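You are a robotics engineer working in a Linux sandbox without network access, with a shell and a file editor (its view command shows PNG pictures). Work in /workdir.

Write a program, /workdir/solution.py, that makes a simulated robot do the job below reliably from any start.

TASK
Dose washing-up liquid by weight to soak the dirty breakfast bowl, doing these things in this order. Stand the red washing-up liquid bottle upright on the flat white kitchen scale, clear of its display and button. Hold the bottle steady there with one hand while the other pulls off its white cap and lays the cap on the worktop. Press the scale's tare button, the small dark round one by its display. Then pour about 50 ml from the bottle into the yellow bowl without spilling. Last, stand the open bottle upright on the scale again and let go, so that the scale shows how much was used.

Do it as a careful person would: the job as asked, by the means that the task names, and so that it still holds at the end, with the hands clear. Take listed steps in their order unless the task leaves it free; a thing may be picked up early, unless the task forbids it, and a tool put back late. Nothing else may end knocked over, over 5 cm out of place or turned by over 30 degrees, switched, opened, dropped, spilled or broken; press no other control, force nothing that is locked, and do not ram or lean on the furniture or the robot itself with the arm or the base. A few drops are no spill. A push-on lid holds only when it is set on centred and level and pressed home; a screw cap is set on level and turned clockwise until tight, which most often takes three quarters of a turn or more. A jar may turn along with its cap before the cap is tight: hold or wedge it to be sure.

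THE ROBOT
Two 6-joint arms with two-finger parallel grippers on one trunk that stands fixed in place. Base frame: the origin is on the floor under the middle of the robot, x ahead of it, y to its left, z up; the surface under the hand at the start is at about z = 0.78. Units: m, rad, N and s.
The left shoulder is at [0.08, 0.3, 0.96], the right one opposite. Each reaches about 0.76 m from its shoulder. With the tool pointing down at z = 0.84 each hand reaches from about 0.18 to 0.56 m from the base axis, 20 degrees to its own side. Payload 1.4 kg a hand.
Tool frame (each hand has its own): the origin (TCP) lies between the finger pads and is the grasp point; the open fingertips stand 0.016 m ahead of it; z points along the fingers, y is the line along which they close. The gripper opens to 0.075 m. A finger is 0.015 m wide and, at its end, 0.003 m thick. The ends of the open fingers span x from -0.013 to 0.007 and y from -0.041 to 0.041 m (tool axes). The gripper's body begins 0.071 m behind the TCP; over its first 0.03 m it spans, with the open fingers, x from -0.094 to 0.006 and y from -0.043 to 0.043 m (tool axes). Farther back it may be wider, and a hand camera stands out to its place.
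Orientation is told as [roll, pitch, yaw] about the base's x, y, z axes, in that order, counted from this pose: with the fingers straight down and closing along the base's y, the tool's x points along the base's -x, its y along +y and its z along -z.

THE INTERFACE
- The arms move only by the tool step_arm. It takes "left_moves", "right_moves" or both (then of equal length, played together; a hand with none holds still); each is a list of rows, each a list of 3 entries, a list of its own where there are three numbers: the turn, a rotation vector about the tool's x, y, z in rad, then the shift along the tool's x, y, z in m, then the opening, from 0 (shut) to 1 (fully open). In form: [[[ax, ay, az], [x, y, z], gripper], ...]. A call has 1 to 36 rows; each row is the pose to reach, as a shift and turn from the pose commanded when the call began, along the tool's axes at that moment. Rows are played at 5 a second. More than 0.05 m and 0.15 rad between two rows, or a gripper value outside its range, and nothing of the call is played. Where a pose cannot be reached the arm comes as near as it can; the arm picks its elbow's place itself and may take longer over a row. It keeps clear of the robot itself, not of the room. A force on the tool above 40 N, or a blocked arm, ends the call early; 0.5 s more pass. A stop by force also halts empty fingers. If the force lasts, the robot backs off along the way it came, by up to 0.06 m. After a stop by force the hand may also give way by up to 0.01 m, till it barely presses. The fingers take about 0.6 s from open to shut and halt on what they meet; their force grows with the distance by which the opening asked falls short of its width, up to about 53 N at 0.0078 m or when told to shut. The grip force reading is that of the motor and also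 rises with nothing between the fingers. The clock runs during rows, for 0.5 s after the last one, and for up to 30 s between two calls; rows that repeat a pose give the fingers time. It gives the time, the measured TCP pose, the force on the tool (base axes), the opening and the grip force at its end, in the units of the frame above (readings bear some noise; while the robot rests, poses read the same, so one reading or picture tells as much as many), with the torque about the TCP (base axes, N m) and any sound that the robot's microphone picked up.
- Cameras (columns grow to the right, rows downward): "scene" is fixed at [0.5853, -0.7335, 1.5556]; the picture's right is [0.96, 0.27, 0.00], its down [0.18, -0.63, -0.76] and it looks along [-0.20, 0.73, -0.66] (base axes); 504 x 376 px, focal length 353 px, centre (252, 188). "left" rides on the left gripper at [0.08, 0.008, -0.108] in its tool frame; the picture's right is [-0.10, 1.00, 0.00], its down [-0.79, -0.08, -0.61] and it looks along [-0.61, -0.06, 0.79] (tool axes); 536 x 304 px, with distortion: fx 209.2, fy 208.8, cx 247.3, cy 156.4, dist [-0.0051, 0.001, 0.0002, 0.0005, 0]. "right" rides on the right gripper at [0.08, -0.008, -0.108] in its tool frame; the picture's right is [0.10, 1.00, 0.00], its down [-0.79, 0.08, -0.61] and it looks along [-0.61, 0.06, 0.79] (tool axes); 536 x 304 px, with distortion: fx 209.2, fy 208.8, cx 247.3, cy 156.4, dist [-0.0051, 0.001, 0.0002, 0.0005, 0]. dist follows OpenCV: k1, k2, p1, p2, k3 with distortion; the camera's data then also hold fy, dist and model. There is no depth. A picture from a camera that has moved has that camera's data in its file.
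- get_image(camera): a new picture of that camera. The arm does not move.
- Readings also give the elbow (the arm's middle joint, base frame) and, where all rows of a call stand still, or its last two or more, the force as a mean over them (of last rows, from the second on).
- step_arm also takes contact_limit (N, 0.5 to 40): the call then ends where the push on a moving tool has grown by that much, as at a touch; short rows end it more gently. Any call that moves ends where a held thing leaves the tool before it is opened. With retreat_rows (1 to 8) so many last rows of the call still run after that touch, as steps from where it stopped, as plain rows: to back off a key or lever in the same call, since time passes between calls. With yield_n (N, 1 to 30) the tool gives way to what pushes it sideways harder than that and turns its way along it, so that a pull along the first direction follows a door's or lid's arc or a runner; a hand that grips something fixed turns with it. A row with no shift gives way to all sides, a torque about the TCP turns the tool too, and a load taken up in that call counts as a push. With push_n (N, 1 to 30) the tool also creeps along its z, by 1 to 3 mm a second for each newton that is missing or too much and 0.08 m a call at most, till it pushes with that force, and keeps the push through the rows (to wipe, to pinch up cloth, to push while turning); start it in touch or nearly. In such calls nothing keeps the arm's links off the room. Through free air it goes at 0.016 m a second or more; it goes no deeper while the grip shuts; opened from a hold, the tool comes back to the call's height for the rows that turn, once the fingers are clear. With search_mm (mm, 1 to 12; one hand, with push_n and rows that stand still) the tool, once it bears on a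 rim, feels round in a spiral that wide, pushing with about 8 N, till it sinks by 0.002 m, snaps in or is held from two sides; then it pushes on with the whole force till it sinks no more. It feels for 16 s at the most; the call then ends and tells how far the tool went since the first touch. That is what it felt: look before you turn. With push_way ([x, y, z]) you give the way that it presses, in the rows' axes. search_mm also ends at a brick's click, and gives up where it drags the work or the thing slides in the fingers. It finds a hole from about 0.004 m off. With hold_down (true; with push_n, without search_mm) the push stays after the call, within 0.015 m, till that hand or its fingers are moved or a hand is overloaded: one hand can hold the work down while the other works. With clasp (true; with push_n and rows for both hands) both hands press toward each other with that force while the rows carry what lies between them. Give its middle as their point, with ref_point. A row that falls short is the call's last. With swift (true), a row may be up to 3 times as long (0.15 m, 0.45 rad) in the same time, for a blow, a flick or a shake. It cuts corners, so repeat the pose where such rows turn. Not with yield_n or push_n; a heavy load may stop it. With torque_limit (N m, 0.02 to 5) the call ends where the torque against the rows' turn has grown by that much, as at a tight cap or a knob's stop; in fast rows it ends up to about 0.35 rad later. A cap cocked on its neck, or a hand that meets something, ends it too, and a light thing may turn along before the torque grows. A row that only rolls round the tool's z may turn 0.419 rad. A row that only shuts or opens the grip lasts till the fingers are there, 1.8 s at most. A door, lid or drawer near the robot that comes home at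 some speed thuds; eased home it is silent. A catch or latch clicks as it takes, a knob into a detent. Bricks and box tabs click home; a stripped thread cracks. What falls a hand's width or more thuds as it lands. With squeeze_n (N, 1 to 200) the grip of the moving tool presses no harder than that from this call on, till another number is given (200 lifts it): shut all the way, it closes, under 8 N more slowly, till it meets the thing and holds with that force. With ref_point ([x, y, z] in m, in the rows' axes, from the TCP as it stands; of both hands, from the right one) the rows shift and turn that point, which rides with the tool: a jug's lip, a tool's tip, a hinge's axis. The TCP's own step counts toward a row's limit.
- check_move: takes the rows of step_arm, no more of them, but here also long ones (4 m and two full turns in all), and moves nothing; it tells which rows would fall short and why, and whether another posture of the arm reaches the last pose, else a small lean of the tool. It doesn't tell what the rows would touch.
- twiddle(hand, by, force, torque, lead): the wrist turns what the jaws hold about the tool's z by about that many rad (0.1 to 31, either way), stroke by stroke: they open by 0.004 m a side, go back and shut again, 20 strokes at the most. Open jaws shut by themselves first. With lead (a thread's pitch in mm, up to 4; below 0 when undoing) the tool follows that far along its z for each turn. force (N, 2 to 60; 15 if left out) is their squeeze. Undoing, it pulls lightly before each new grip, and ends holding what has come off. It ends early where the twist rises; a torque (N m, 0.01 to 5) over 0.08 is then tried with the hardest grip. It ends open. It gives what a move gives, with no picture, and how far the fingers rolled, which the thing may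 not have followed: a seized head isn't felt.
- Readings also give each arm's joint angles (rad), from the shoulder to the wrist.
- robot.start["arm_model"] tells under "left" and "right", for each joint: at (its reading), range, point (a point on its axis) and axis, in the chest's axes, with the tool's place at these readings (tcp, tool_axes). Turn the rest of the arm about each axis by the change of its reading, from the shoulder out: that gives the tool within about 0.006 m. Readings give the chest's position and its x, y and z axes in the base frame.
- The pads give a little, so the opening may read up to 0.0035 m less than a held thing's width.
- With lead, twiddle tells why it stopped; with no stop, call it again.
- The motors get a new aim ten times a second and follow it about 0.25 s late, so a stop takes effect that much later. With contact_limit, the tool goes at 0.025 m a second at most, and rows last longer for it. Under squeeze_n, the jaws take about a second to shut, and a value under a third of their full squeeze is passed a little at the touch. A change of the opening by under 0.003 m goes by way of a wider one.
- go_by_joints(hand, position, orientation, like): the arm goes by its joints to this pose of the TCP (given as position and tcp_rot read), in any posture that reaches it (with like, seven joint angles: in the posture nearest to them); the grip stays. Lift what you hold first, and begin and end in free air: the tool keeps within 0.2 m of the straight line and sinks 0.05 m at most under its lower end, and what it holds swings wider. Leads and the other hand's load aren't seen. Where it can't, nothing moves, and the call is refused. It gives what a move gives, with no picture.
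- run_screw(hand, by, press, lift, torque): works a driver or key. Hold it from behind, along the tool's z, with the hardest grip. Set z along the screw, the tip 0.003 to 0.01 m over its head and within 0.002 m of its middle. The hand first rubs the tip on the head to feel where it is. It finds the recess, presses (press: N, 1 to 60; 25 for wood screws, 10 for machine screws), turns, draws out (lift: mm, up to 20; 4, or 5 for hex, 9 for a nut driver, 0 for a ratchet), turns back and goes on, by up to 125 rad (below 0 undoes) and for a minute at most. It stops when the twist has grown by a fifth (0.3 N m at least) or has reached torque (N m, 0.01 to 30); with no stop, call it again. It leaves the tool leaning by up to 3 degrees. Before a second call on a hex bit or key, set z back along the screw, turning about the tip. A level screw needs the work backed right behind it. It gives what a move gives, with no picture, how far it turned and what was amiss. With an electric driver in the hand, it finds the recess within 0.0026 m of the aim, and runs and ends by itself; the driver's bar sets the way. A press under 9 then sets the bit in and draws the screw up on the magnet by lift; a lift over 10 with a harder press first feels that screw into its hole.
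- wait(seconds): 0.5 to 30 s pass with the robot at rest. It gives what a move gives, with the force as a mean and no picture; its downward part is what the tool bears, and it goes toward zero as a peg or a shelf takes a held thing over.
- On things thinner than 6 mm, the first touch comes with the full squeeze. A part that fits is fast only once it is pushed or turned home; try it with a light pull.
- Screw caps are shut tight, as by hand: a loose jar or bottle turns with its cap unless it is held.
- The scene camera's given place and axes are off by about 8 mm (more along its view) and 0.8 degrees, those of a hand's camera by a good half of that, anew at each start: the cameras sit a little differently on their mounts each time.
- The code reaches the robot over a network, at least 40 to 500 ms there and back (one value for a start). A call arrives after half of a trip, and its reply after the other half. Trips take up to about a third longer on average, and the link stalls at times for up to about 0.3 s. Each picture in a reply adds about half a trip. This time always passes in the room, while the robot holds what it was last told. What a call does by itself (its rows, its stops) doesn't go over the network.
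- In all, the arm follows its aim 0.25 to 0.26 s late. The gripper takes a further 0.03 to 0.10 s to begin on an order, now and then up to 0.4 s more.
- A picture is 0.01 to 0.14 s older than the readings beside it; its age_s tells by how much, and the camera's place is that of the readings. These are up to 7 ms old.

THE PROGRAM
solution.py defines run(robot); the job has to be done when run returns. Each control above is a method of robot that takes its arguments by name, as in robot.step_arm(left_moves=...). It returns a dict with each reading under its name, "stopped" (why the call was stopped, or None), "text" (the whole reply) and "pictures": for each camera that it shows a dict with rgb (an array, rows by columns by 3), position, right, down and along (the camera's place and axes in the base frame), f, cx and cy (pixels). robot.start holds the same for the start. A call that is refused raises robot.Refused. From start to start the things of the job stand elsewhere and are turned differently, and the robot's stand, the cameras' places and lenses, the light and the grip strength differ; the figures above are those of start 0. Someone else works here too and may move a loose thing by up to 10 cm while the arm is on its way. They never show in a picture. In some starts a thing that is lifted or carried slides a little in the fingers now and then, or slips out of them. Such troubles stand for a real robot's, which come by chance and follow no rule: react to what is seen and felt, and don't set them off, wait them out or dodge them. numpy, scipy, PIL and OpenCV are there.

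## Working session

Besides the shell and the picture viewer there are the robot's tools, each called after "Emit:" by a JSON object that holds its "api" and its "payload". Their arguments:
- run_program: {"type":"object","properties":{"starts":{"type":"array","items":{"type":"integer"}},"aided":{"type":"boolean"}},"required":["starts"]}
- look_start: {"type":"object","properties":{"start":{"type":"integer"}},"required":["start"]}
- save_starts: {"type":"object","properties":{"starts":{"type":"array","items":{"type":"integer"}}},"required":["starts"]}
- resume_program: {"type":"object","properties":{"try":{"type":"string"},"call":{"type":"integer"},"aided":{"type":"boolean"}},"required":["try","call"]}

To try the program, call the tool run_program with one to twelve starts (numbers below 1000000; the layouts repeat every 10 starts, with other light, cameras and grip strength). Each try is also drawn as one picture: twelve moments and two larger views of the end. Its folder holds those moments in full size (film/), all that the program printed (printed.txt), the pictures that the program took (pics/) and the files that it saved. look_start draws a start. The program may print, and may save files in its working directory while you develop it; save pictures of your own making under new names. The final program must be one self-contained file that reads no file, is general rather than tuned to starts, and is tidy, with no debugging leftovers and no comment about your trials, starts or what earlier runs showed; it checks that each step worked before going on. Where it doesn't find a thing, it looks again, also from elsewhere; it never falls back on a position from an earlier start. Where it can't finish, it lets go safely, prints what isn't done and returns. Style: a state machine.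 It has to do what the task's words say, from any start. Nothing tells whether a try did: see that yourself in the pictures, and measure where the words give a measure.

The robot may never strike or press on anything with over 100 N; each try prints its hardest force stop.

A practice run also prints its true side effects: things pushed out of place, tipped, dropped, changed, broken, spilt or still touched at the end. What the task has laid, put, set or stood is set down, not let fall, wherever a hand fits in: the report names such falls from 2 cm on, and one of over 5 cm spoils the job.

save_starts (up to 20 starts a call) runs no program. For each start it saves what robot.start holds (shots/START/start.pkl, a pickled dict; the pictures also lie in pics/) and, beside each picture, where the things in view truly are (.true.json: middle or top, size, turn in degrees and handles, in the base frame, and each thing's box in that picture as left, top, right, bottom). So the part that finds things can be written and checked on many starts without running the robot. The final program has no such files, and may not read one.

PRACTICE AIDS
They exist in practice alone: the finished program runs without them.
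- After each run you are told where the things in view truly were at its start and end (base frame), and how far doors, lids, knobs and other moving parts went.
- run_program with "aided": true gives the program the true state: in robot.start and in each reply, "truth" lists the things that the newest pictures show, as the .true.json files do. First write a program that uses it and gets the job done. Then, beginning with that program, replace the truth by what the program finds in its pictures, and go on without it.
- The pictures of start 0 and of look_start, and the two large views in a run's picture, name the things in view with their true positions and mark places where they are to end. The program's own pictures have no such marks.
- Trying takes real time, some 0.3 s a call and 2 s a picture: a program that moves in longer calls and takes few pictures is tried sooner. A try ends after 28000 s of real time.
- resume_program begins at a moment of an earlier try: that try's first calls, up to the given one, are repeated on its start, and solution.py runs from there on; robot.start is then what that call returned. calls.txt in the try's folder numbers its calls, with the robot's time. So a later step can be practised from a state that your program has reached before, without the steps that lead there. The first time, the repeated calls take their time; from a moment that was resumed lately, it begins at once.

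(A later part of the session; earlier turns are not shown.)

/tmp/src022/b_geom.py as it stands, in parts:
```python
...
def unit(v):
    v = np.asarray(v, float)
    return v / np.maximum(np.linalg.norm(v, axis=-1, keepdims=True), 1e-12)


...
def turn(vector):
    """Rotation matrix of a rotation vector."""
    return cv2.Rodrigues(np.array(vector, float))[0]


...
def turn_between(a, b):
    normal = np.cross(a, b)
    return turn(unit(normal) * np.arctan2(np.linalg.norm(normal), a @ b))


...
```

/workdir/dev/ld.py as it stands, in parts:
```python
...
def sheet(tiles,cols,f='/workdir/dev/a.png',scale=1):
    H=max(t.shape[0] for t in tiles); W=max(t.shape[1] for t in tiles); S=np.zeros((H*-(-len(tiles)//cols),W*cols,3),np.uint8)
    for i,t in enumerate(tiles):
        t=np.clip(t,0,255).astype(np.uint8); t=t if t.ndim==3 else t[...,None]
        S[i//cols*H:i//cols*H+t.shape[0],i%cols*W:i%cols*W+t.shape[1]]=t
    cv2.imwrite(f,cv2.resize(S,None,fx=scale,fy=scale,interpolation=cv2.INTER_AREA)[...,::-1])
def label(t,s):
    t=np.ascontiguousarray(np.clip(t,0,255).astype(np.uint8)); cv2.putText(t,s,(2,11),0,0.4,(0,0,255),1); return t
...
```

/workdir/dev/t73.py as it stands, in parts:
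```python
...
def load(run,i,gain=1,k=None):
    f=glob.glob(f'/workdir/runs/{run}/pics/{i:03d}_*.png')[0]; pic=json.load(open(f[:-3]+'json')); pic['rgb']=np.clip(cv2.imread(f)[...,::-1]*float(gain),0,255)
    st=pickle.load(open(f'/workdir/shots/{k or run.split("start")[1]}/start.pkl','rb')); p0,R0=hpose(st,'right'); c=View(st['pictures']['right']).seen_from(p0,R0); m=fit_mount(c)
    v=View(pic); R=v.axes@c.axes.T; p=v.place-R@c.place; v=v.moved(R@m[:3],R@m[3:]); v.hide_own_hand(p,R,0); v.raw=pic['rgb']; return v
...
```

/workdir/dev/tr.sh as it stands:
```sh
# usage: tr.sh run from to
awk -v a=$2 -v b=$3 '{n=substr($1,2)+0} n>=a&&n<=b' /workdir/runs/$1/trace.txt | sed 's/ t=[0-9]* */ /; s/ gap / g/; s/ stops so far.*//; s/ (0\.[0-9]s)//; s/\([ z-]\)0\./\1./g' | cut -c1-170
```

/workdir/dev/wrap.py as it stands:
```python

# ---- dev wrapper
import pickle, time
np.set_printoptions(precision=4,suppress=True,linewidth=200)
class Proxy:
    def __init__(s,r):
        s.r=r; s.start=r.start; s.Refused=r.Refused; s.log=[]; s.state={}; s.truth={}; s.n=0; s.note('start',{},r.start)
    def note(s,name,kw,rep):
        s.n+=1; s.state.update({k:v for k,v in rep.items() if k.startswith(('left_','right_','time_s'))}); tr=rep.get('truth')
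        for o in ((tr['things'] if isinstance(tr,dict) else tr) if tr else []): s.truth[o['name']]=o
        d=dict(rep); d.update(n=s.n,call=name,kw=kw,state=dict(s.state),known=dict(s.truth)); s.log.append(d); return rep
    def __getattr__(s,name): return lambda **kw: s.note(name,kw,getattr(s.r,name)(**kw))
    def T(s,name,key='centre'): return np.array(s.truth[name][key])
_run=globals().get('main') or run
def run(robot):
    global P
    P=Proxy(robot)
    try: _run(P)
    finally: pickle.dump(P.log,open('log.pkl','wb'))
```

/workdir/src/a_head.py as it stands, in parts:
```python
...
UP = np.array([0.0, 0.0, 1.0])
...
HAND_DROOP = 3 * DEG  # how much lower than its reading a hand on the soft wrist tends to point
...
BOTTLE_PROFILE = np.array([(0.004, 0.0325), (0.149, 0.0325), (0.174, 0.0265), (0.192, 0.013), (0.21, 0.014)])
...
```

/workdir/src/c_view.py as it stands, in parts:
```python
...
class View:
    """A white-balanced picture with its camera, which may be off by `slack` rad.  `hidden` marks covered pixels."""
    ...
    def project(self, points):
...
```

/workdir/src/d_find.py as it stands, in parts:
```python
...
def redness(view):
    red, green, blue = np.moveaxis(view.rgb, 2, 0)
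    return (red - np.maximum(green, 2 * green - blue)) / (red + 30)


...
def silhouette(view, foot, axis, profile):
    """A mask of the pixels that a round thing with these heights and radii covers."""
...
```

```bash
cd /workdir && grep -l "axes_by_neck" dev/*.py | grep -v sol0; grep -h "axes_by_neck" runs/028_start516/trace.txt | head -5; for r in runs/02[018]_start*; do echo -n "$r: "; grep "axes_by_neck" $r/trace.txt | awk '{for(i=1;i<=NF;i++) if($i=="q"){printf "%.2f(%d,%d) ", $(i+1),$(i+2),$(i+3)}}' | cut -c1-110; echo; done 2>/dev/null | grep -v '^$'
```

```text
dev/fake.py
dev/trace.py
#127 t=211   axes_by_neck  q 0.5243 -7 24 (0.0s)
#130 t=216   axes_by_neck None q 0.2459 16 -16 (0.0s)
#132 t=219   axes_by_neck None q 0.2280 16 -16 (0.0s)
#134 t=222   axes_by_neck None q 0.1881 16 -16 (0.0s)
#136 t=226   axes_by_neck None q 0.1847 16 -16 (0.0s)
runs/020_start31: 0.67(-2,1) 0.83(2,1) 0.85(0,0) 0.84(0,0) 0.85(0,0) 0.84(0,0) 0.85(0,0) 0.86(0,0) 0.87(1,0) 0.86(-1,-1) 0.87(1,
runs/020_start48: 0.70(-19,-7) 0.69(1,-1) 0.75(0,-1) 0.81(-1,0) 0.80(1,0) 0.82(-1,-1) 0.78(0,0) 0.78(0,0) 0.77(0,0) 0.77(0,0) 0.
runs/020_start50: 0.71(-21,-11) 0.57(3,3) 0.67(0,0) 0.67(-1,1) 0.66(0,0) 0.64(-1,-1) 0.61(0,0) 0.60(0,1) 0.58(0,-1) 0.56(1,1) 0.
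runs/020_start54: 0.72(-2,0) 0.81(1,3) 0.86(-1,0) 0.86(0,1) 0.83(0,0) 0.82(0,0) 0.85(0,0) 0.85(0,0) 0.86(1,0) 0.87(-1,0) 0.86(0,
runs/020_start58: 0.53(-26,-19) 0.68(1,0) 0.79(-1,-1) 0.77(1,0) 0.77(0,0) 0.71(0,0) 0.72(1,0) 0.70(1,0) 0.68(0,0) 0.68(0,0) 0.68
runs/020_start59: 0.78(-13,-4) 0.79(2,4) 0.78(0,0) 0.79(0,0) 0.73(0,-2) 0.71(0,0) 0.68(-1,0) 0.66(0,0) 0.65(1,0) 0.56(1,1) 0.56(
runs/020_start60: 0.70(-22,-11) 0.57(4,2) 0.68(0,0) 0.68(0,1) 0.66(0,0) 0.65(-1,0) 0.62(0,0) 0.59(1,1) 0.56(-1,-2) 0.56(0,1) 0.5
runs/020_start61: 0.70(-1,5) 0.87(2,3) 0.88(0,-1) 0.86(0,0) 0.87(0,0) 0.87(-1,0) 0.87(1,0) 0.89(0,0) 0.90(0,0) 0.91(0,0) 0.91(0,
runs/020_start62: 0.83(-9,1) 0.84(8,3) 0.87(0,0) 0.88(1,0) 0.88(-1,0) 0.86(0,0) 0.86(0,0) 0.85(1,0) 0.86(0,0) 0.86(0,0) 0.86(0,0
runs/020_start63: 0.75(-22,-7) 0.82(3,-1) 0.85(0,1) 0.84(0,0) 0.84(0,0) 0.85(0,0) 0.85(0,0) 0.83(-1,0) 0.85(1,0) 0.86(0,-1) 0.84
runs/020_start65: 0.75(-11,5) 0.91(5,0) 0.92(2,-1) 0.92(0,-1) 0.92(0,0) 0.91(0,0) 0.92(0,0) 0.91(1,0) 0.90(0,0) 0.90(0,1) 0.90(0
runs/020_start69: 0.79(-12,-3) 0.83(2,3) 0.82(0,0) 0.77(0,-2) 0.75(-1,1) 0.76(0,0) 0.73(0,0) 0.69(0,0) 0.68(1,0) 0.62(0,0) 0.62(
runs/021_start100: 0.77(-21,-8) 0.68(3,2) 0.67(-1,0) 0.66(0,0) 0.63(0,0) 0.61(-1,1) 0.59(1,0) 0.57(-1,-1) 0.55(1,0) 0.55(0,0) 0.5
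runs/021_start101: 0.70(-5,2) 0.77(1,0) 0.76(1,-2) 0.80(0,-1) 0.80(0,0) 0.79(0,-1) 0.81(0,0) 0.81(0,0) 0.82(1,0) 0.82(0,0) 0.82(0
runs/021_start102: 0.70(-9,7) 0.82(6,3) 0.82(0,0) 0.79(0,0) 0.75(1,1) 0.73(-1,-1) 0.71(1,0) 0.67(0,1) 0.62(0,0) 0.63(0,-1) 0.63(0
runs/021_start103: 0.76(-20,-8) 0.73(2,-1) 0.80(0,0) 0.82(1,0) 0.77(-1,-2) 0.75(0,0) 0.75(0,0) 0.71(1,0) 0.73(1,0) 0.65(2,-1) 0.6
runs/021_start104: 0.68(-8,-7) 0.74(2,3) 0.77(0,0) 0.78(-1,1) 0.78(0,0) 0.74(0,0) 0.69(2,-2) 0.72(-1,-1) 0.74(0,0) 0.76(-1,0) 0.7
runs/021_start105: 0.72(-6,-5) 0.85(3,-1) 0.83(0,-1) 0.82(0,0) 0.81(0,0) 0.81(0,0) 0.79(0,0) 0.76(1,1) 0.74(0,0) 0.72(0,0) 0.72(1
runs/021_start106: 0.55(-20,-7) 0.58(16,-7) 0.81(5,-1) 0.80(0,-2) 0.81(1,0) 0.80(0,-1) 0.82(0,0) 0.82(0,0) 0.83(0,0) 0.82(0,0) 0.
runs/021_start107: 0.73(-6,15) 0.87(2,-1) 0.88(0,0) 0.87(1,-1) 0.84(0,0) 0.83(0,0) 0.80(0,0) 0.78(0,1) 0.75(1,-1) 0.75(0,0) 0.73(
runs/021_start108: 0.47(-39,-6) 0.45(13,-14) 0.62(-1,-4) 0.67(-2,-1) 0.71(0,0) 0.69(-1,-1) 0.63(0,1) 0.62(-1,-1) 0.60(1,0) 0.61(0
runs/021_start109: 0.79(-11,-4) 0.81(1,4) 0.81(0,0) 0.81(0,0) 0.80(-1,0) 0.79(0,0) 0.76(0,0) 0.76(0,0) 0.74(0,0) 0.73(0,0) 0.72(0
runs/021_start110: 0.68(-26,-12) 0.56(4,2) 0.65(0,1) 0.67(-1,0) 0.65(0,0) 0.64(-1,0) 0.61(1,0) 0.58(0,0) 0.57(0,0) 0.56(-1,-2) 0.
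runs/021_start118: 0.57(-34,-14) 0.59(8,2) 0.66(2,0) 0.72(0,-1) 0.72(0,-1) 0.69(-1,0) 0.71(0,0) 0.71(-1,-1) 0.71(-1,-1) 0.73(0,0)
runs/028_start516: 0.52(-7,24) 0.25(16,-16) 0.23(16,-16) 0.19(16,-16) 0.18(16,-16) 0.17(16,-16) 0.15(16,-16) 0.14(15,-16) 0.11(16
runs/028_start536: 0.53(-7,-1) 0.54(16,-3) 0.82(5,-2) 0.83(1,-1) 0.83(0,0) 0.82(0,-1) 0.82(0,0) 0.85(1,0) 0.84(0,-1) 0.83(0,0) 0.
runs/028_start541: 0.71(8,14) 0.83(1,1) 0.86(1,0) 0.84(-1,0) 0.86(0,0) 0.87(0,0) 0.87(0,0) 0.87(0,0) 0.88(0,0) 0.88(1,0) 0.88(-1,
runs/028_start547: 0.71(6,22) 0.91(2,-1) 0.90(0,-1) 0.89(0,0) 0.90(0,-1) 0.89(0,0) 0.89(0,0) 0.86(1,0) 0.83(0,-1) 0.84(0,1) 0.83(
runs/028_start548: 0.69(-8,-1) 0.72(0,-1) 0.77(-1,-1) 0.79(1,0) 0.78(0,-1) 0.81(-1,0) 0.77(0,0) 0.77(0,-1) 0.77(0,0) 0.78(0,0) 0.
runs/028_start549: 0.77(0,-2) 0.78(1,4) 0.77(0,0) 0.78(0,0) 0.76(0,0) 0.76(-1,0) 0.74(0,1) 0.71(1,1) 0.70(0,0) 0.69(1,0) 0.69(-1,
runs/028_start551: 0.68(9,13) 0.85(4,1) 0.86(0,0) 0.85(0,0) 0.85(0,0) 0.89(0,0) 0.88(0,0) 0.89(0,-1) 0.90(1,0) 0.91(-1,0) 0.89(1,
runs/028_start558: 0.57(-25,-9) 0.61(12,-4) 0.67(-1,-3) 0.73(1,0) 0.74(-1,-1) 0.70(-1,0) 0.71(1,0) 0.66(0,0) 0.67(-1,-1) 0.66(1,1
runs/028_start572: 0.68(3,10) 0.86(7,3) 0.85(1,1) 0.83(0,-1) 0.83(0,0) 0.81(0,0) 0.79(0,0) 0.79(0,0) 0.76(0,0) 0.74(0,0) 0.70(0,0
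runs/028_start586: 0.58(-8,3) 0.50(16,-5) 0.82(7,-4) 0.82(1,-1) 0.83(-1,-1) 0.83(0,0) 0.84(1,0) 0.85(0,0) 0.85(0,-1) 0.86(0,0) 0.
runs/028_start591: 0.67(7,10) 0.81(1,1) 0.84(0,0) 0.82(0,0) 0.83(0,0) 0.85(0,-1) 0.85(0,0) 0.87(0,0) 0.88(0,0) 0.89(1,0) 0.88(0,0
runs/028_start596: 0.54(-8,0) 0.48(16,-4) 0.80(6,-4) 0.81(1,-3) 0.80(0,-1) 0.82(0,0) 0.82(0,0) 0.83(0,-1) 0.82(0,0) 0.83(0,-1) 0.
```

```bash
cd /workdir && cat dev/mk2.sh; ls dev | tr '\n' ' '; sed -n 1,60p dev/proxy.py 2>/dev/null
```

```text
cd /workdir; cat src/*.py $1 dev/wrap.py > solution.py; python3 -m py_compile solution.py; date
a.png am.py b.png bot2.py bot3.py cam.py e1.py e2.py e3.py e4.py e5.py e6.py e7.py ed.py fake.py flow.py g1.py inject.py kin.py ld.py lib0.py mk.sh mk2.sh mkfinal.sh mont.py ov0.png ov12.png ov18.png ov2.py ov6.png overview.py pan.py plan.py pv.py slips.py sol012.py sol016.py sol017.py sol018.py sol019.py sol020.py sol021.py sol022.py sv.py t1.py t10.py t11.py t12.py t13.py t14.py t15.py t16.py t17.py t18.py t19.py t2.py t20.py t21.py t22.py t23.py t24.py t25.py t26.py t27.py t28.py t29.py t3.py t30.py t31.py t32.py t33.py t34.py t35.py t36.py t37.py t38.py t39.py t4.py t40.py t41.py t5.py t50.py t51.py t52.py t53.py t54.py t55.py t56.py t57.py t58.py t6.py t60.py t61.py t62.py t63.py t64.py t65.py t66.py t67.py t68.py t69.py t7.py t70.py t71.py t72.py t73.py t74.py t75.py t76.py t77.py t78.py t79.py t8.py t80.py t81.py t82.py t83.py t84.py t9.py tr.sh trace.py vis.py wrap.py x1.py x_head.py 
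```

```bash
cd /workdir && cat dev/wrap.py; sed -n 1,72p src/e_arm.py; sed -n 180,216p src/e_arm.py; sed -n 1,48p src/f_job.py; nproc
```

```text
# ---- dev wrapper
import pickle, time
np.set_printoptions(precision=4,suppress=True,linewidth=200)
class Proxy:
    def __init__(s,r):
        s.r=r; s.start=r.start; s.Refused=r.Refused; s.log=[]; s.state={}; s.truth={}; s.n=0; s.note('start',{},r.start)
    def note(s,name,kw,rep):
        s.n+=1; s.state.update({k:v for k,v in rep.items() if k.startswith(('left_','right_','time_s'))}); tr=rep.get('truth')
        for o in ((tr['things'] if isinstance(tr,dict) else tr) if tr else []): s.truth[o['name']]=o
        d=dict(rep); d.update(n=s.n,call=name,kw=kw,state=dict(s.state),known=dict(s.truth)); s.log.append(d); return rep
    def __getattr__(s,name): return lambda **kw: s.note(name,kw,getattr(s.r,name)(**kw))
    def T(s,name,key='centre'): return np.array(s.truth[name][key])
_run=globals().get('main') or run
def run(robot):
    global P
    P=Proxy(robot)
    try: _run(P)
    finally: pickle.dump(P.log,open('log.pkl','wb'))
# ---------------------------------------------------------------- arms

class Setback(Exception):
    """A step did not go as planned."""


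class Blocked(Setback):
    """An arm stayed too far behind its command."""


class Arm:
    """One arm: its readings, the pose last commanded, and its ways of moving."""

    def __init__(self, robot, side, readings):
        self.robot, self.side, self.readings = robot, side, readings
        self.inward = -1 if side == "left" else 1
        self.model = Kinematics(robot.start["arm_model"][side], np.array(robot.start["chest position"]))
        self.camera = View(robot.start["pictures"][side]).seen_from(*self.pose)
        self.commanded = self.pose
        self.opening = 1.0
        self.load = 0.0
        self.mount = None
        self.other = None

    @property
    def position(self):
        return np.array(self.readings[self.side + "_position"])

    @property
    def pose(self):
        turned = Rotation.from_euler("xyz", self.readings[self.side + "_tcp_rot"]).as_matrix()
        return self.position, turned @ FINGERS_DOWN

    @property
    def gap(self):
        return self.readings[self.side + "_finger_gap"]

    @property
    def spheres(self):
        return self.model.spheres(self.angles(self.pose), self.gap)

    def holds(self, width):
        return self.opening == 0 and abs(self.gap - width) < 0.005

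    def angles(self, pose):
        q = self.model.solve(*pose)
        if q is None:
            raise Setback(f"a pose is out of the {self.side} arm's reach")
        return q

    def clearance(self, q, gap, obstacles, floor):
        spheres = self.model.spheres(q, gap)
        return min(gap_between(spheres, obstacles), (spheres[:, 2] - spheres[:, 3]).min() - floor)

    def strain(self, poses, gap, obstacles, floor, room=0.025):
        """Zero where all poses are easy, more near joint limits or obstacles, infinite where one cannot be taken."""
        angles = [self.model.solve(*pose) for pose in poses]
        margin = min(self.model.margin(q) for q in angles)
        clearance = min(self.clearance(q, gap, obstacles, floor) for q in angles) if margin > 0.04 else -1
        return np.inf if clearance < 0 else 6 * max(0, 0.22 - margin) + 100 * max(0, room - clearance)

    def look(self, subject=None):
        view = View(self.robot.get_image(camera=self.side)["pictures"][self.side])
        position, axes = self.pose
        if self.mount is None and self.opening == 1:
            self.mount = fit_mount(view.seen_from(position, axes))
        if self.mount is not None:
            view = view.moved(axes @ self.mount[:3], axes @ self.mount[3:])
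        view.hide_own_hand(position, axes, self.gap)
        view.hide_spheres(self.other.spheres, subject)
        return view



def play(ways):
    """Play a list of poses for each moving arm, and return what was heard."""
    moves, length = {}, max(map(len, ways.values()))
    for arm, way in ways.items():
        start, axes = arm.commanded
        moves[arm.side + "_moves"] = [[turn_vector(axes.T @ pose[1]).tolist(), (axes.T @ (pose[0] - start)).tolist(),
                                       arm.opening] for pose in way + way[-1:] * (length - len(way))]
    gaps, arm = {arm: arm.gap for arm in ways if arm.load}, next(iter(ways))
    reply = arm.robot.step_arm(**moves)
    arm.readings.update(reply)
    trouble = reply["stopped"] or ("out of reach" in reply["text"] and "the arm fell short")
    for arm, way in ways.items():
        arm.commanded = arm.pose if trouble else way[-1]
    if trouble:
        raise (Blocked if "blocked" in trouble else Setback)(trouble)
    if any(arm.gap < gap - 0.004 for arm, gap in gaps.items()):
        raise Setback("the load has slid down in the fingers")
    return " ".join(line for line in reply["text"].splitlines() if line.startswith("heard"))


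# ---------------------------------------------------------------- planning

def easiest(options, purpose):
    """The plan with the least cost among pairs of cost and plan."""
    cost, plan = min(options, key=lambda option: option[0])
    if cost == np.inf:
        raise Setback(f"no posture serves to {purpose}")
    return plan


# How high a hand takes the bottle, how wide that is there, the open fingers' gap, and their best turn inward and dip.
Style = namedtuple("Style", "height width gap slant dip")
CARRYING = Style(0.108, BOTTLE_WIDTH, FULL_GAP, 10 * DEG, 14 * DEG)
STEADYING = Style(0.088, BOTTLE_WIDTH, FULL_GAP, 45 * DEG, 14 * DEG)
UNCAPPING = Style(0.207, CAP_WIDTH, 0.054, 35 * DEG, 22 * DEG)
# ---------------------------------------------------------------- the job

class Job:
    """The state machine.  Each state is a method that returns the next state; a setback leads to `recover`."""

    def __init__(self, robot):
        self.robot, self.readings = robot, dict(robot.start)
        self.left, self.right = self.arms = [Arm(robot, side, self.readings) for side in ("left", "right")]
        self.left.other, self.right.other = self.right, self.left
        self.bottle = self.bowl = self.scale = None  # the bottle's foot, the bowl's rim, a Scale
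        self.scene_error = np.zeros(3)
        self.hold = self.pour = None
        self.uncapped = self.cap_laid = self.tared = self.dosed = False
        self.used = None  # grams, where the scale has shown them since the last pour
        self.pool = self.pool_error = 0.0  # millilitres as the camera sees them, and what the scale adds to that
        self.tilt = FIRST_TILT
        self.setbacks = self.placings = 0
        self.finished = False

    def run(self):
        state = self.prepare
        while state:
            try:
                state = state()
            except (Setback, self.robot.Refused) as trouble:
                print(f"Setback in {state.__name__}: {trouble}")
                self.setbacks += 1
                state = self.recover if self.setbacks <= PATIENCE + 2 else None
        steps = (("stand the bottle on the scale", self.uncapped or self.on_pan()), ("pull off the cap", self.uncapped),
                 ("lay the cap on the worktop", self.cap_laid), ("tare the scale", self.tared),
                 (f"pour {DOSE} ml", self.dosed), ("weigh the open bottle, with the hands clear", self.finished))
        undone = [step for step, done in steps if not done]
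        if undone:
            print("Not done: " + "; ".join(undone) + ".")
        else:
            print(f"Done: the scale shows that {self.used} g were used.")

    # States, in the order in which they come.

    def prepare(self):
        for arm in self.arms:
            arm.rise(WORKTOP + 0.26)
            arm.go(arm.lookout(25 * DEG))
            arm.look()
        for arm in self.arms:
            arm.go(arm.lookout())
        return self.survey

2
```

```bash
cd /workdir && cat > dev/replay.py <<'E'
import sys,pickle,os,time
run=sys.argv[1]; tag=run[:3]
src=open(f'/workdir/dev/sol{tag}.py').read()
src=src.split('# ---- dev tracing')[0]
G={'__name__':'sol'}; exec(compile(src,'sol','exec'),G)
L=pickle.load(open(f'/workdir/runs/{run}/log.pkl','rb'))
class Stop(BaseException): pass
class R:
    Refused=RuntimeError
    def __init__(s): s.start=L[0]; s.i=0
    def __getattr__(s,n):
        def f(**kw):
            s.i+=1
            if s.i>=len(L) or L[s.i]['call']!=n: print(run,'diverged',s.i,n); raise Stop
            return L[s.i]
        return f
r=R(); out=[]
_a=G['axes_by_neck']; _look=G['Arm'].look; raw={}
def look(self,subject=None):
    v=_look(self,subject); raw['axes']=v.axes.copy(); return v
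G['Arm'].look=look
def a(view,foot,axis,reach):
    res=_a(view,foot,axis,reach)
    out.append(dict(i=r.i,pic=L[r.i]['pictures']['left'],place=view.place,raw=raw['axes'],hidden=view.hidden.astype('uint8'),foot=foot,axis=axis,res=res,rim=job.pour.rim.copy(),known=L[r.i].get('known')))
    return res
G['axes_by_neck']=a
def pb(self): raise Stop
G['Job'].put_back=pb
job=G['Job'](r); t=time.time()
try: job.run()
except Stop: pass
os.makedirs('/tmp/watch',exist_ok=True); pickle.dump(out,open(f'/tmp/watch/{run}.pkl','wb')); print(run,len(out),round(time.time()-t))
E
cp solution.py dev/sol028.py; export OMP_NUM_THREADS=1 OPENBLAS_NUM_THREADS=1; (ls runs | grep -E '^028_'; ls runs | grep -E '^02[01]_') | timeout 570 xargs -P2 -n1 python3 dev/replay.py
```

```text
028_start536 21 27
028_start516 21 28
028_start541 21 20
028_start547 21 26
028_start548 24 30
028_start549 21 32
028_start551 21 24
028_start558 20 27
028_start572 27 27
028_start586 21 26
028_start591 21 26
028_start596 22 29
020_start31 20 22
020_start48 23 24
020_start50 21 22
020_start54 21 17
Setback in tare: the scale's display and button are not where they were
Setback in lift: the load has slid down in the fingers
020_start58 21 26
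020_start59 23 22
020_start60 21 20
020_start61 20 13
Setback in place: the bottle has slid down in the fingers
020_start62 25 18
020_start63 21 17
020_start69 27 14
020_start65 21 19
021_start100 22 15
021_start101 22 14
021_start102 21 19
021_start103 30 19
Setback in lift: the load has slid down in the fingers
021_start104 23 16
021_start105 25 17
021_start106 22 17
021_start107 21 16
021_start108 21 19
Setback in place: the bottle has slid down in the fingers
021_start109 23 20
021_start110 21 19
021_start118 22 19
```

```bash
cd /workdir && cat > dev/wl.py <<'E'
exec(open('/workdir/dev/ld.py').read())
def watch(run):
    W=pickle.load(open(f'/tmp/watch/{run}.pkl','rb'))
    for w in W:
        v=View(w['pic']); v.place=w['place']; v.hidden=w['hidden'].astype(np.float32)
        v.axes=turn(HAND_DROOP*unit(np.cross(UP,w['rim']-v.place)))@w['raw']; w['v']=v
    return W
RUNS=sorted(f[:-4] for f in os.listdir('/tmp/watch'))
def tile(w,axes,txt,k=3,h=50):
    v=copy.copy(w['v']); c=v.project(w['foot']+.19*w['axis']).round().astype(int)
    img=cv2.resize(np.clip(v.rgb,0,255).astype(np.uint8),None,fx=k,fy=k,interpolation=cv2.INTER_CUBIC)
    if axes is not None:
        v.axes=axes; c=v.project(w['foot']+.19*w['axis']).round().astype(int)
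        for prof,col in((BOTTLE_PROFILE,(0,255,255)),(BOTTLE_PROFILE[2:],(0,255,0))):
            m=cv2.resize(silhouette(v,w['foot'],w['axis'],prof),None,fx=k,fy=k,interpolation=cv2.INTER_NEAREST).astype(np.uint8)
            cv2.drawContours(img,cv2.findContours(m,0,1)[0],-1,col,1)
    img=np.pad(img,((k*90,k*90),(k*90,k*90),(0,0))); x,y=(c+90)*k
    return label(img[y-k*h:y+k*h,x-k*65:x+k*65],txt)
E
cat > dev/t85.py <<'E'
exec(open('/workdir/dev/wl.py').read())
T=[]
for run in ['028_start516','028_start536','021_start108','028_start558','028_start541']:
    W=watch(run)
    for j in (0,1,4): T.append(tile(W[j],W[j]['res'],f'{run} {j}',k=3,h=45))
sheet(T,3)
E
python3 dev/t85.py
```

```text
(no output)
```

View /workdir/dev/a.png

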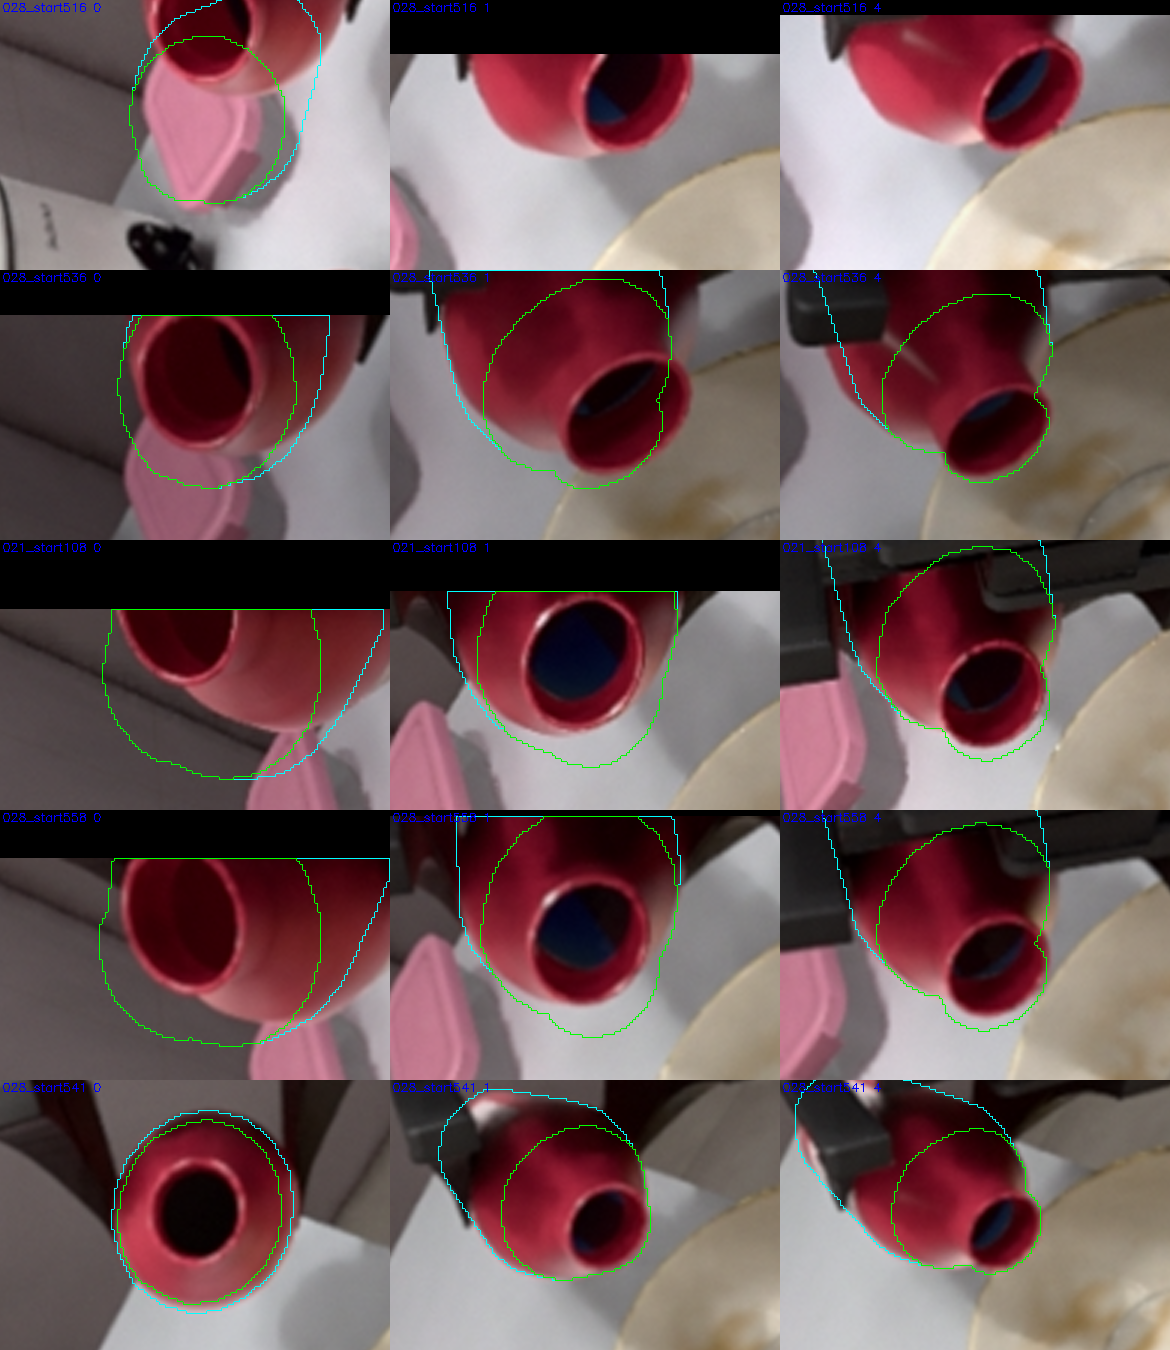

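```bash
cd /workdir && cat > dev/t86.py <<'E'
exec(open('/workdir/dev/wl.py').read())
def m0(v): return np.clip(redness(v)/0.4,0,1)**2
def m1(v): return np.clip((redness(v)-0.25)/0.3,0,1)
def m2(v):
    r,g,b=np.moveaxis(v.rgb,2,0); return np.clip((r-np.maximum(2*g-b,3*b-2*g))/(r+30)/0.3,0,1)**2
def m3(v):
    r,g,b=np.moveaxis(v.rgb,2,0); return np.clip((r-np.maximum(2*g-b,2*b-g))/(r+30)/0.35,0,1)**2
def align(view,foot,axis,reach,meas):
    wide=copy.copy(view); wide.centre=view.centre+reach; wide.hidden=np.pad(view.hidden,reach)
    neck=silhouette(wide,foot,axis,BOTTLE_PROFILE[2:])
    around=cv2.dilate(neck,np.ones((11,11)))*(1-silhouette(wide,foot,axis,BOTTLE_PROFILE))
    red,seen=np.pad(meas(view),2*reach),np.pad(np.ones_like(view.hidden),2*reach)
    def mean(mask,prior):
        k=0.1*mask.sum()
        return (cv2.matchTemplate(red,mask,cv2.TM_CCORR)+prior*k)/(cv2.matchTemplate(seen,mask,cv2.TM_CCORR)+k)
    scores=mean(neck,.5)-mean(around,.5)
    _,score,_,shift=cv2.minMaxLoc(scores)
    middle=foot+.19*axis
    shown=np.r_[(view.project(middle)+shift-reach-view.centre)/view.focal,1]
    return score,np.array(shift)-reach,turn_between(unit(view.axes@shown),unit(middle-view.place))@view.axes
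if __name__=='__main__':
  for run in RUNS:
    W=watch(run); line=run[:3]+run[9:].rjust(4)
    for m in (m0,m1,m2,m3):
        r=[align(w['v'],w['foot'],w['axis'],50,m) for w in W]
        S=np.array([x[1] for x in r]); sc=np.array([x[0] for x in r]); ref=np.median(S[3:],0)
        e=np.linalg.norm(S-ref,axis=1)
        line+=f' | {ref[0]:4.0f}{ref[1]:4.0f} e {e[0]:3.0f}{e[1]:3.0f}{e[2:].max():3.0f} s {sc[0]:.2f} {sc[1:].min():.2f}'
    print(line)
E
python3 dev/t86.py
```

```text
020  31 |   10   9 e   1  0  1 s 0.63 0.75 |   10   8 e   1  1  1 s 0.59 0.71 |   11   9 e   1  1  1 s 0.56 0.58 |   10   9 e   1  0  1 s 0.61 0.67
020  48 |   -7  -6 e   4  3  2 s 0.65 0.64 |   -9  -6 e   4  2  3 s 0.69 0.58 |   -7  -6 e   4  3  2 s 0.62 0.50 |   -8  -6 e   4  3  2 s 0.64 0.55
020  50 |   -6  -4 e   4  1  2 s 0.65 0.43 |   -7  -5 e   3  2  2 s 0.71 0.39 |   -6  -2 e   6  1  1 s 0.58 0.43 |   -6  -3 e   5  1  1 s 0.62 0.43
020  54 |    9   9 e   4  1  1 s 0.67 0.72 |    9   8 e   3  1  1 s 0.72 0.71 |   10   9 e   3  1  1 s 0.61 0.59 |   10   9 e   3  1  1 s 0.64 0.65
020  58 |  -10 -13 e   4  3  5 s 0.51 0.53 |  -12 -14 e   2  2  5 s 0.67 0.45 |  -10 -13 e   4  4  6 s 0.45 0.51 |  -10 -13 e   4  4  5 s 0.49 0.52
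020  59 |    2   4 e   6  1  3 s 0.71 0.47 |    2   1 e   4  1  3 s 0.78 0.42 |    2   3 e   5  1  2 s 0.62 0.43 |    2   3 e   5  1  2 s 0.69 0.44
020  60 |   -7  -4 e   4  1  1 s 0.64 0.47 |   -7  -5 e   5  2  1 s 0.69 0.44 |   -6  -3 e   6  0  1 s 0.58 0.49 |   -6  -4 e   5  0  1 s 0.62 0.48
020  61 |   10  13 e   1  1  1 s 0.66 0.79 |   10  12 e   1  1  1 s 0.62 0.74 |   11  13 e   1  1  1 s 0.59 0.67 |   11  13 e   1  0  1 s 0.62 0.74
020  62 |   10  11 e   8  1  4 s 0.77 0.65 |    9  10 e   7  2  5 s 0.79 0.59 |   10  11 e   8  1  5 s 0.71 0.64 |   10  10 e   8  1  4 s 0.74 0.64
020  63 |   -7  -4 e   4  0  1 s 0.68 0.75 |   -7  -5 e   4  1  1 s 0.70 0.71 |   -6  -4 e   4  1  1 s 0.62 0.70 |   -6  -4 e   5  1  1 s 0.65 0.73
020  65 |    6  10 e   5  2  1 s 0.68 0.80 |    6   9 e   4  2  1 s 0.76 0.76 |    6  10 e   4  1  1 s 0.68 0.73 |    6  10 e   4  1  1 s 0.77 0.81
020  69 |    2   3 e   4  1  4 s 0.72 0.42 |    1   1 e   4  1  4 s 0.79 0.37 |    2   2 e   3  2  4 s 0.62 0.38 |    2   2 e   3  2  4 s 0.70 0.39
021 100 |   -8  -2 e   3  1  1 s 0.70 0.47 |   -9  -4 e   2  2  1 s 0.69 0.39 |   -8  -3 e   1  1  1 s 0.64 0.45 |   -8  -2 e   3  1  2 s 0.68 0.46
021 101 |    7   5 e   4  3  1 s 0.67 0.69 |    5   4 e   4  3  1 s 0.63 0.69 |    7   5 e   3  3  1 s 0.60 0.53 |    7   5 e   3  3  1 s 0.64 0.61
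021 102 |    8  14 e   5  0  1 s 0.64 0.51 |    8  12 e   5  1  1 s 0.74 0.45 |    9  14 e   6  1  1 s 0.73 0.52 |    9  14 e   6  1  1 s 0.74 0.52
021 103 |    4  -8 e  13 11 11 s 0.69 0.44 |    3  -9 e  12 11 11 s 0.71 0.37 |    4  -8 e  13 10 10 s 0.65 0.42 |    4  -8 e  12 11 10 s 0.67 0.42
021 104 |    6   1 e   2  2  4 s 0.58 0.64 |    5   0 e   2  1  4 s 0.70 0.67 |    6   1 e  37  2  3 s 0.55 0.46 |    6   1 e  35  2  3 s 0.56 0.56
021 105 |    9   2 e   4  1  2 s 0.66 0.56 |    9   0 e   2  1  2 s 0.76 0.52 |    9   1 e   3  0  2 s 0.68 0.55 |    9   1 e   3  0  2 s 0.72 0.56
021 106 |   13  -9 e  22  2  7 s 0.51 0.60 |   12 -10 e  20  1  8 s 0.66 0.55 |   13  -9 e  18  2  6 s 0.62 0.56 |   13  -9 e  18  1  6 s 0.64 0.59
021 107 |    6  19 e   5  1  1 s 0.64 0.59 |    6  18 e   4  1  2 s 0.70 0.53 |    6  19 e   3  0  1 s 0.61 0.53 |    6  19 e   3  0  1 s 0.74 0.58
021 108 |  -16 -17 e   7  1  2 s 0.61 0.53 |  -18 -19 e   4  2  2 s 0.62 0.49 |  -16 -17 e   6  1  2 s 0.64 0.49 |  -16 -17 e   6  1  2 s 0.63 0.50
021 109 |    0   4 e   5  0  2 s 0.72 0.54 |    0   2 e   6  2  3 s 0.79 0.47 |    1   4 e   6  1  1 s 0.61 0.48 |    0   4 e   5  0  2 s 0.70 0.51
021 110 |  -11  -6 e   4  1  1 s 0.63 0.46 |  -12  -8 e   3  2  2 s 0.70 0.43 |  -11  -5 e   5  1  1 s 0.57 0.47 |  -11  -5 e   5  1  1 s 0.62 0.47
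021 118 |  -12  -7 e  40  2  3 s 0.54 0.55 |  -15  -9 e   4  4  3 s 0.68 0.55 |  -11  -7 e  44  2  2 s 0.53 0.43 |  -12  -7 e  30  2  2 s 0.54 0.48
028 516 |   13 -16 e  45  4  4 s 0.48 0.61 |   12 -19 e  17  5  1 s 0.60 0.55 |   13 -17 e  17  6  4 s 0.60 0.51 |   12 -17 e  16  4  4 s 0.60 0.55
028 536 |   14  -5 e  19  3  1 s 0.52 0.70 |   14  -6 e  19  2  1 s 0.63 0.67 |   15  -5 e  19  2  1 s 0.70 0.64 |   15  -5 e  19  2  1 s 0.68 0.70
028 541 |    8  14 e   0  0  0 s 0.65 0.76 |    8  13 e   2  0  1 s 0.61 0.73 |    8  14 e   0  1  1 s 0.57 0.61 |    8  14 e   0  1  1 s 0.61 0.69
028 547 |    6  19 e   3  1  1 s 0.66 0.67 |    6  18 e   4  1  2 s 0.73 0.61 |    6  19 e   3  1  1 s 0.70 0.65 |    6  19 e   3  1  1 s 0.77 0.67
028 548 |   -7  -5 e   4  3  3 s 0.63 0.56 |   -9  -6 e   5  2  3 s 0.69 0.51 |   -7  -5 e   4  3  3 s 0.59 0.52 |   -7  -5 e   4  3  3 s 0.61 0.55
028 549 |    0   4 e   6  1  1 s 0.70 0.59 |   -1   2 e   7  3  2 s 0.77 0.54 |    0   4 e   6  0  1 s 0.62 0.58 |    0   4 e   6  1  1 s 0.67 0.58
028 551 |   12  13 e   3  0  1 s 0.63 0.77 |   12  13 e   3  1  1 s 0.59 0.72 |   13  14 e   4  1  1 s 0.58 0.69 |   12  13 e   3  0  1 s 0.60 0.72
028 558 |  -13 -14 e  11  1  1 s 0.61 0.60 |  -14 -17 e   8  1  2 s 0.65 0.54 |  -13 -14 e  11  1  2 s 0.63 0.56 |  -13 -15 e  11  1  1 s 0.63 0.58
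028 572 |   10  14 e   8  1  1 s 0.62 0.57 |    9  13 e   7  1  1 s 0.73 0.51 |   10  14 e   7  2  1 s 0.70 0.48 |   10  14 e   8  2  1 s 0.73 0.54
028 586 |   13  -5 e  19  2  1 s 0.53 0.72 |   13  -6 e  18  2  1 s 0.68 0.68 |   14  -4 e  19  1  1 s 0.69 0.66 |   13  -4 e  18  2  1 s 0.69 0.70
028 591 |    7  10 e   0  0  1 s 0.62 0.74 |    7   9 e   0  0  1 s 0.58 0.72 |    8  10 e   0  0  1 s 0.56 0.61 |    7  10 e   0  0  1 s 0.59 0.67
028 596 |   13  -8 e  19  3  1 s 0.53 0.69 |   13  -9 e  18  3  1 s 0.66 0.64 |   13  -8 e  19  3  3 s 0.70 0.65 |   13  -8 e  19  3  1 s 0.68 0.68
```

```bash
cd /workdir && cat > dev/t87.py <<'E'
__name__='x'
exec(open('/workdir/dev/t86.py').read())
T=[]
for run in ['028_start516','028_start536','021_start108','021_start103','021_start118']:
    W=watch(run)
    for j in (0,1,14):
        s,sh,ax=align(W[j]['v'],W[j]['foot'],W[j]['axis'],50,m1)
        T.append(tile(W[j],ax,f'{run} {j} {s:.2f} {sh}',k=3,h=42))
sheet(T,3)
E
python3 dev/t87.py; sh dev/tr.sh 028_start536 122 134
```

```text
#122 bottle_shift -.000 -.000 
#123 r 9r .542 .030 .982 cmd 5 5 40 g63.9 | B .539 .029 .978 1d z.873 
#123 == CARRY_TO_BOWL | B .539 .029 .978 1d z.873
#124 bottle_shift .005 -.000 
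#124 find_bowl .447 -.191 .865 
#125 l 1r .191 .146 1.079 cmd -2 0 1 g0.0 | B .539 .029 .979 1d z.873 
#126 r 14r .450 -.225 .997 cmd 5 1 16 g63.9 | B .447 -.225 .996 0d z.89 
#127 bottle_shift -.000 -.000 
#128 bottle_pivot 13.0 q .7262 .6721
#129 r 12r .445 -.307 .964 cmd 10 -0 14 g63.9 | B .441 -.309 .966 59d z.874 
#130 l 18r .481 -.137 1.035 cmd 2 -1 -4 g0.0 | B .441 -.309 .966 59d z.874 
#130 == DOSE | B .441 -.309 .966 59d z.874
#131 axes_by_neck  q .5321 -7 -1
#131 find_bowl .430 -.193 .858 
#131 pool_volume .0 
#132 r 2r .428 -.292 .935 cmd 6 -2 10 g63.9 | B .424 -.294 .938 70d z.862 
#132 DIP 80.0
#133 r 8r .424 -.293 .925 cmd 10 -1 20 g63.9 | B .420 -.294 .928 72d z.853 
#134 axes_by_neck  q .5374 16 -3
#134 find_bowl .441 -.202 .865 
#134 pool_volume .0 
#134 DIP 82.0
```

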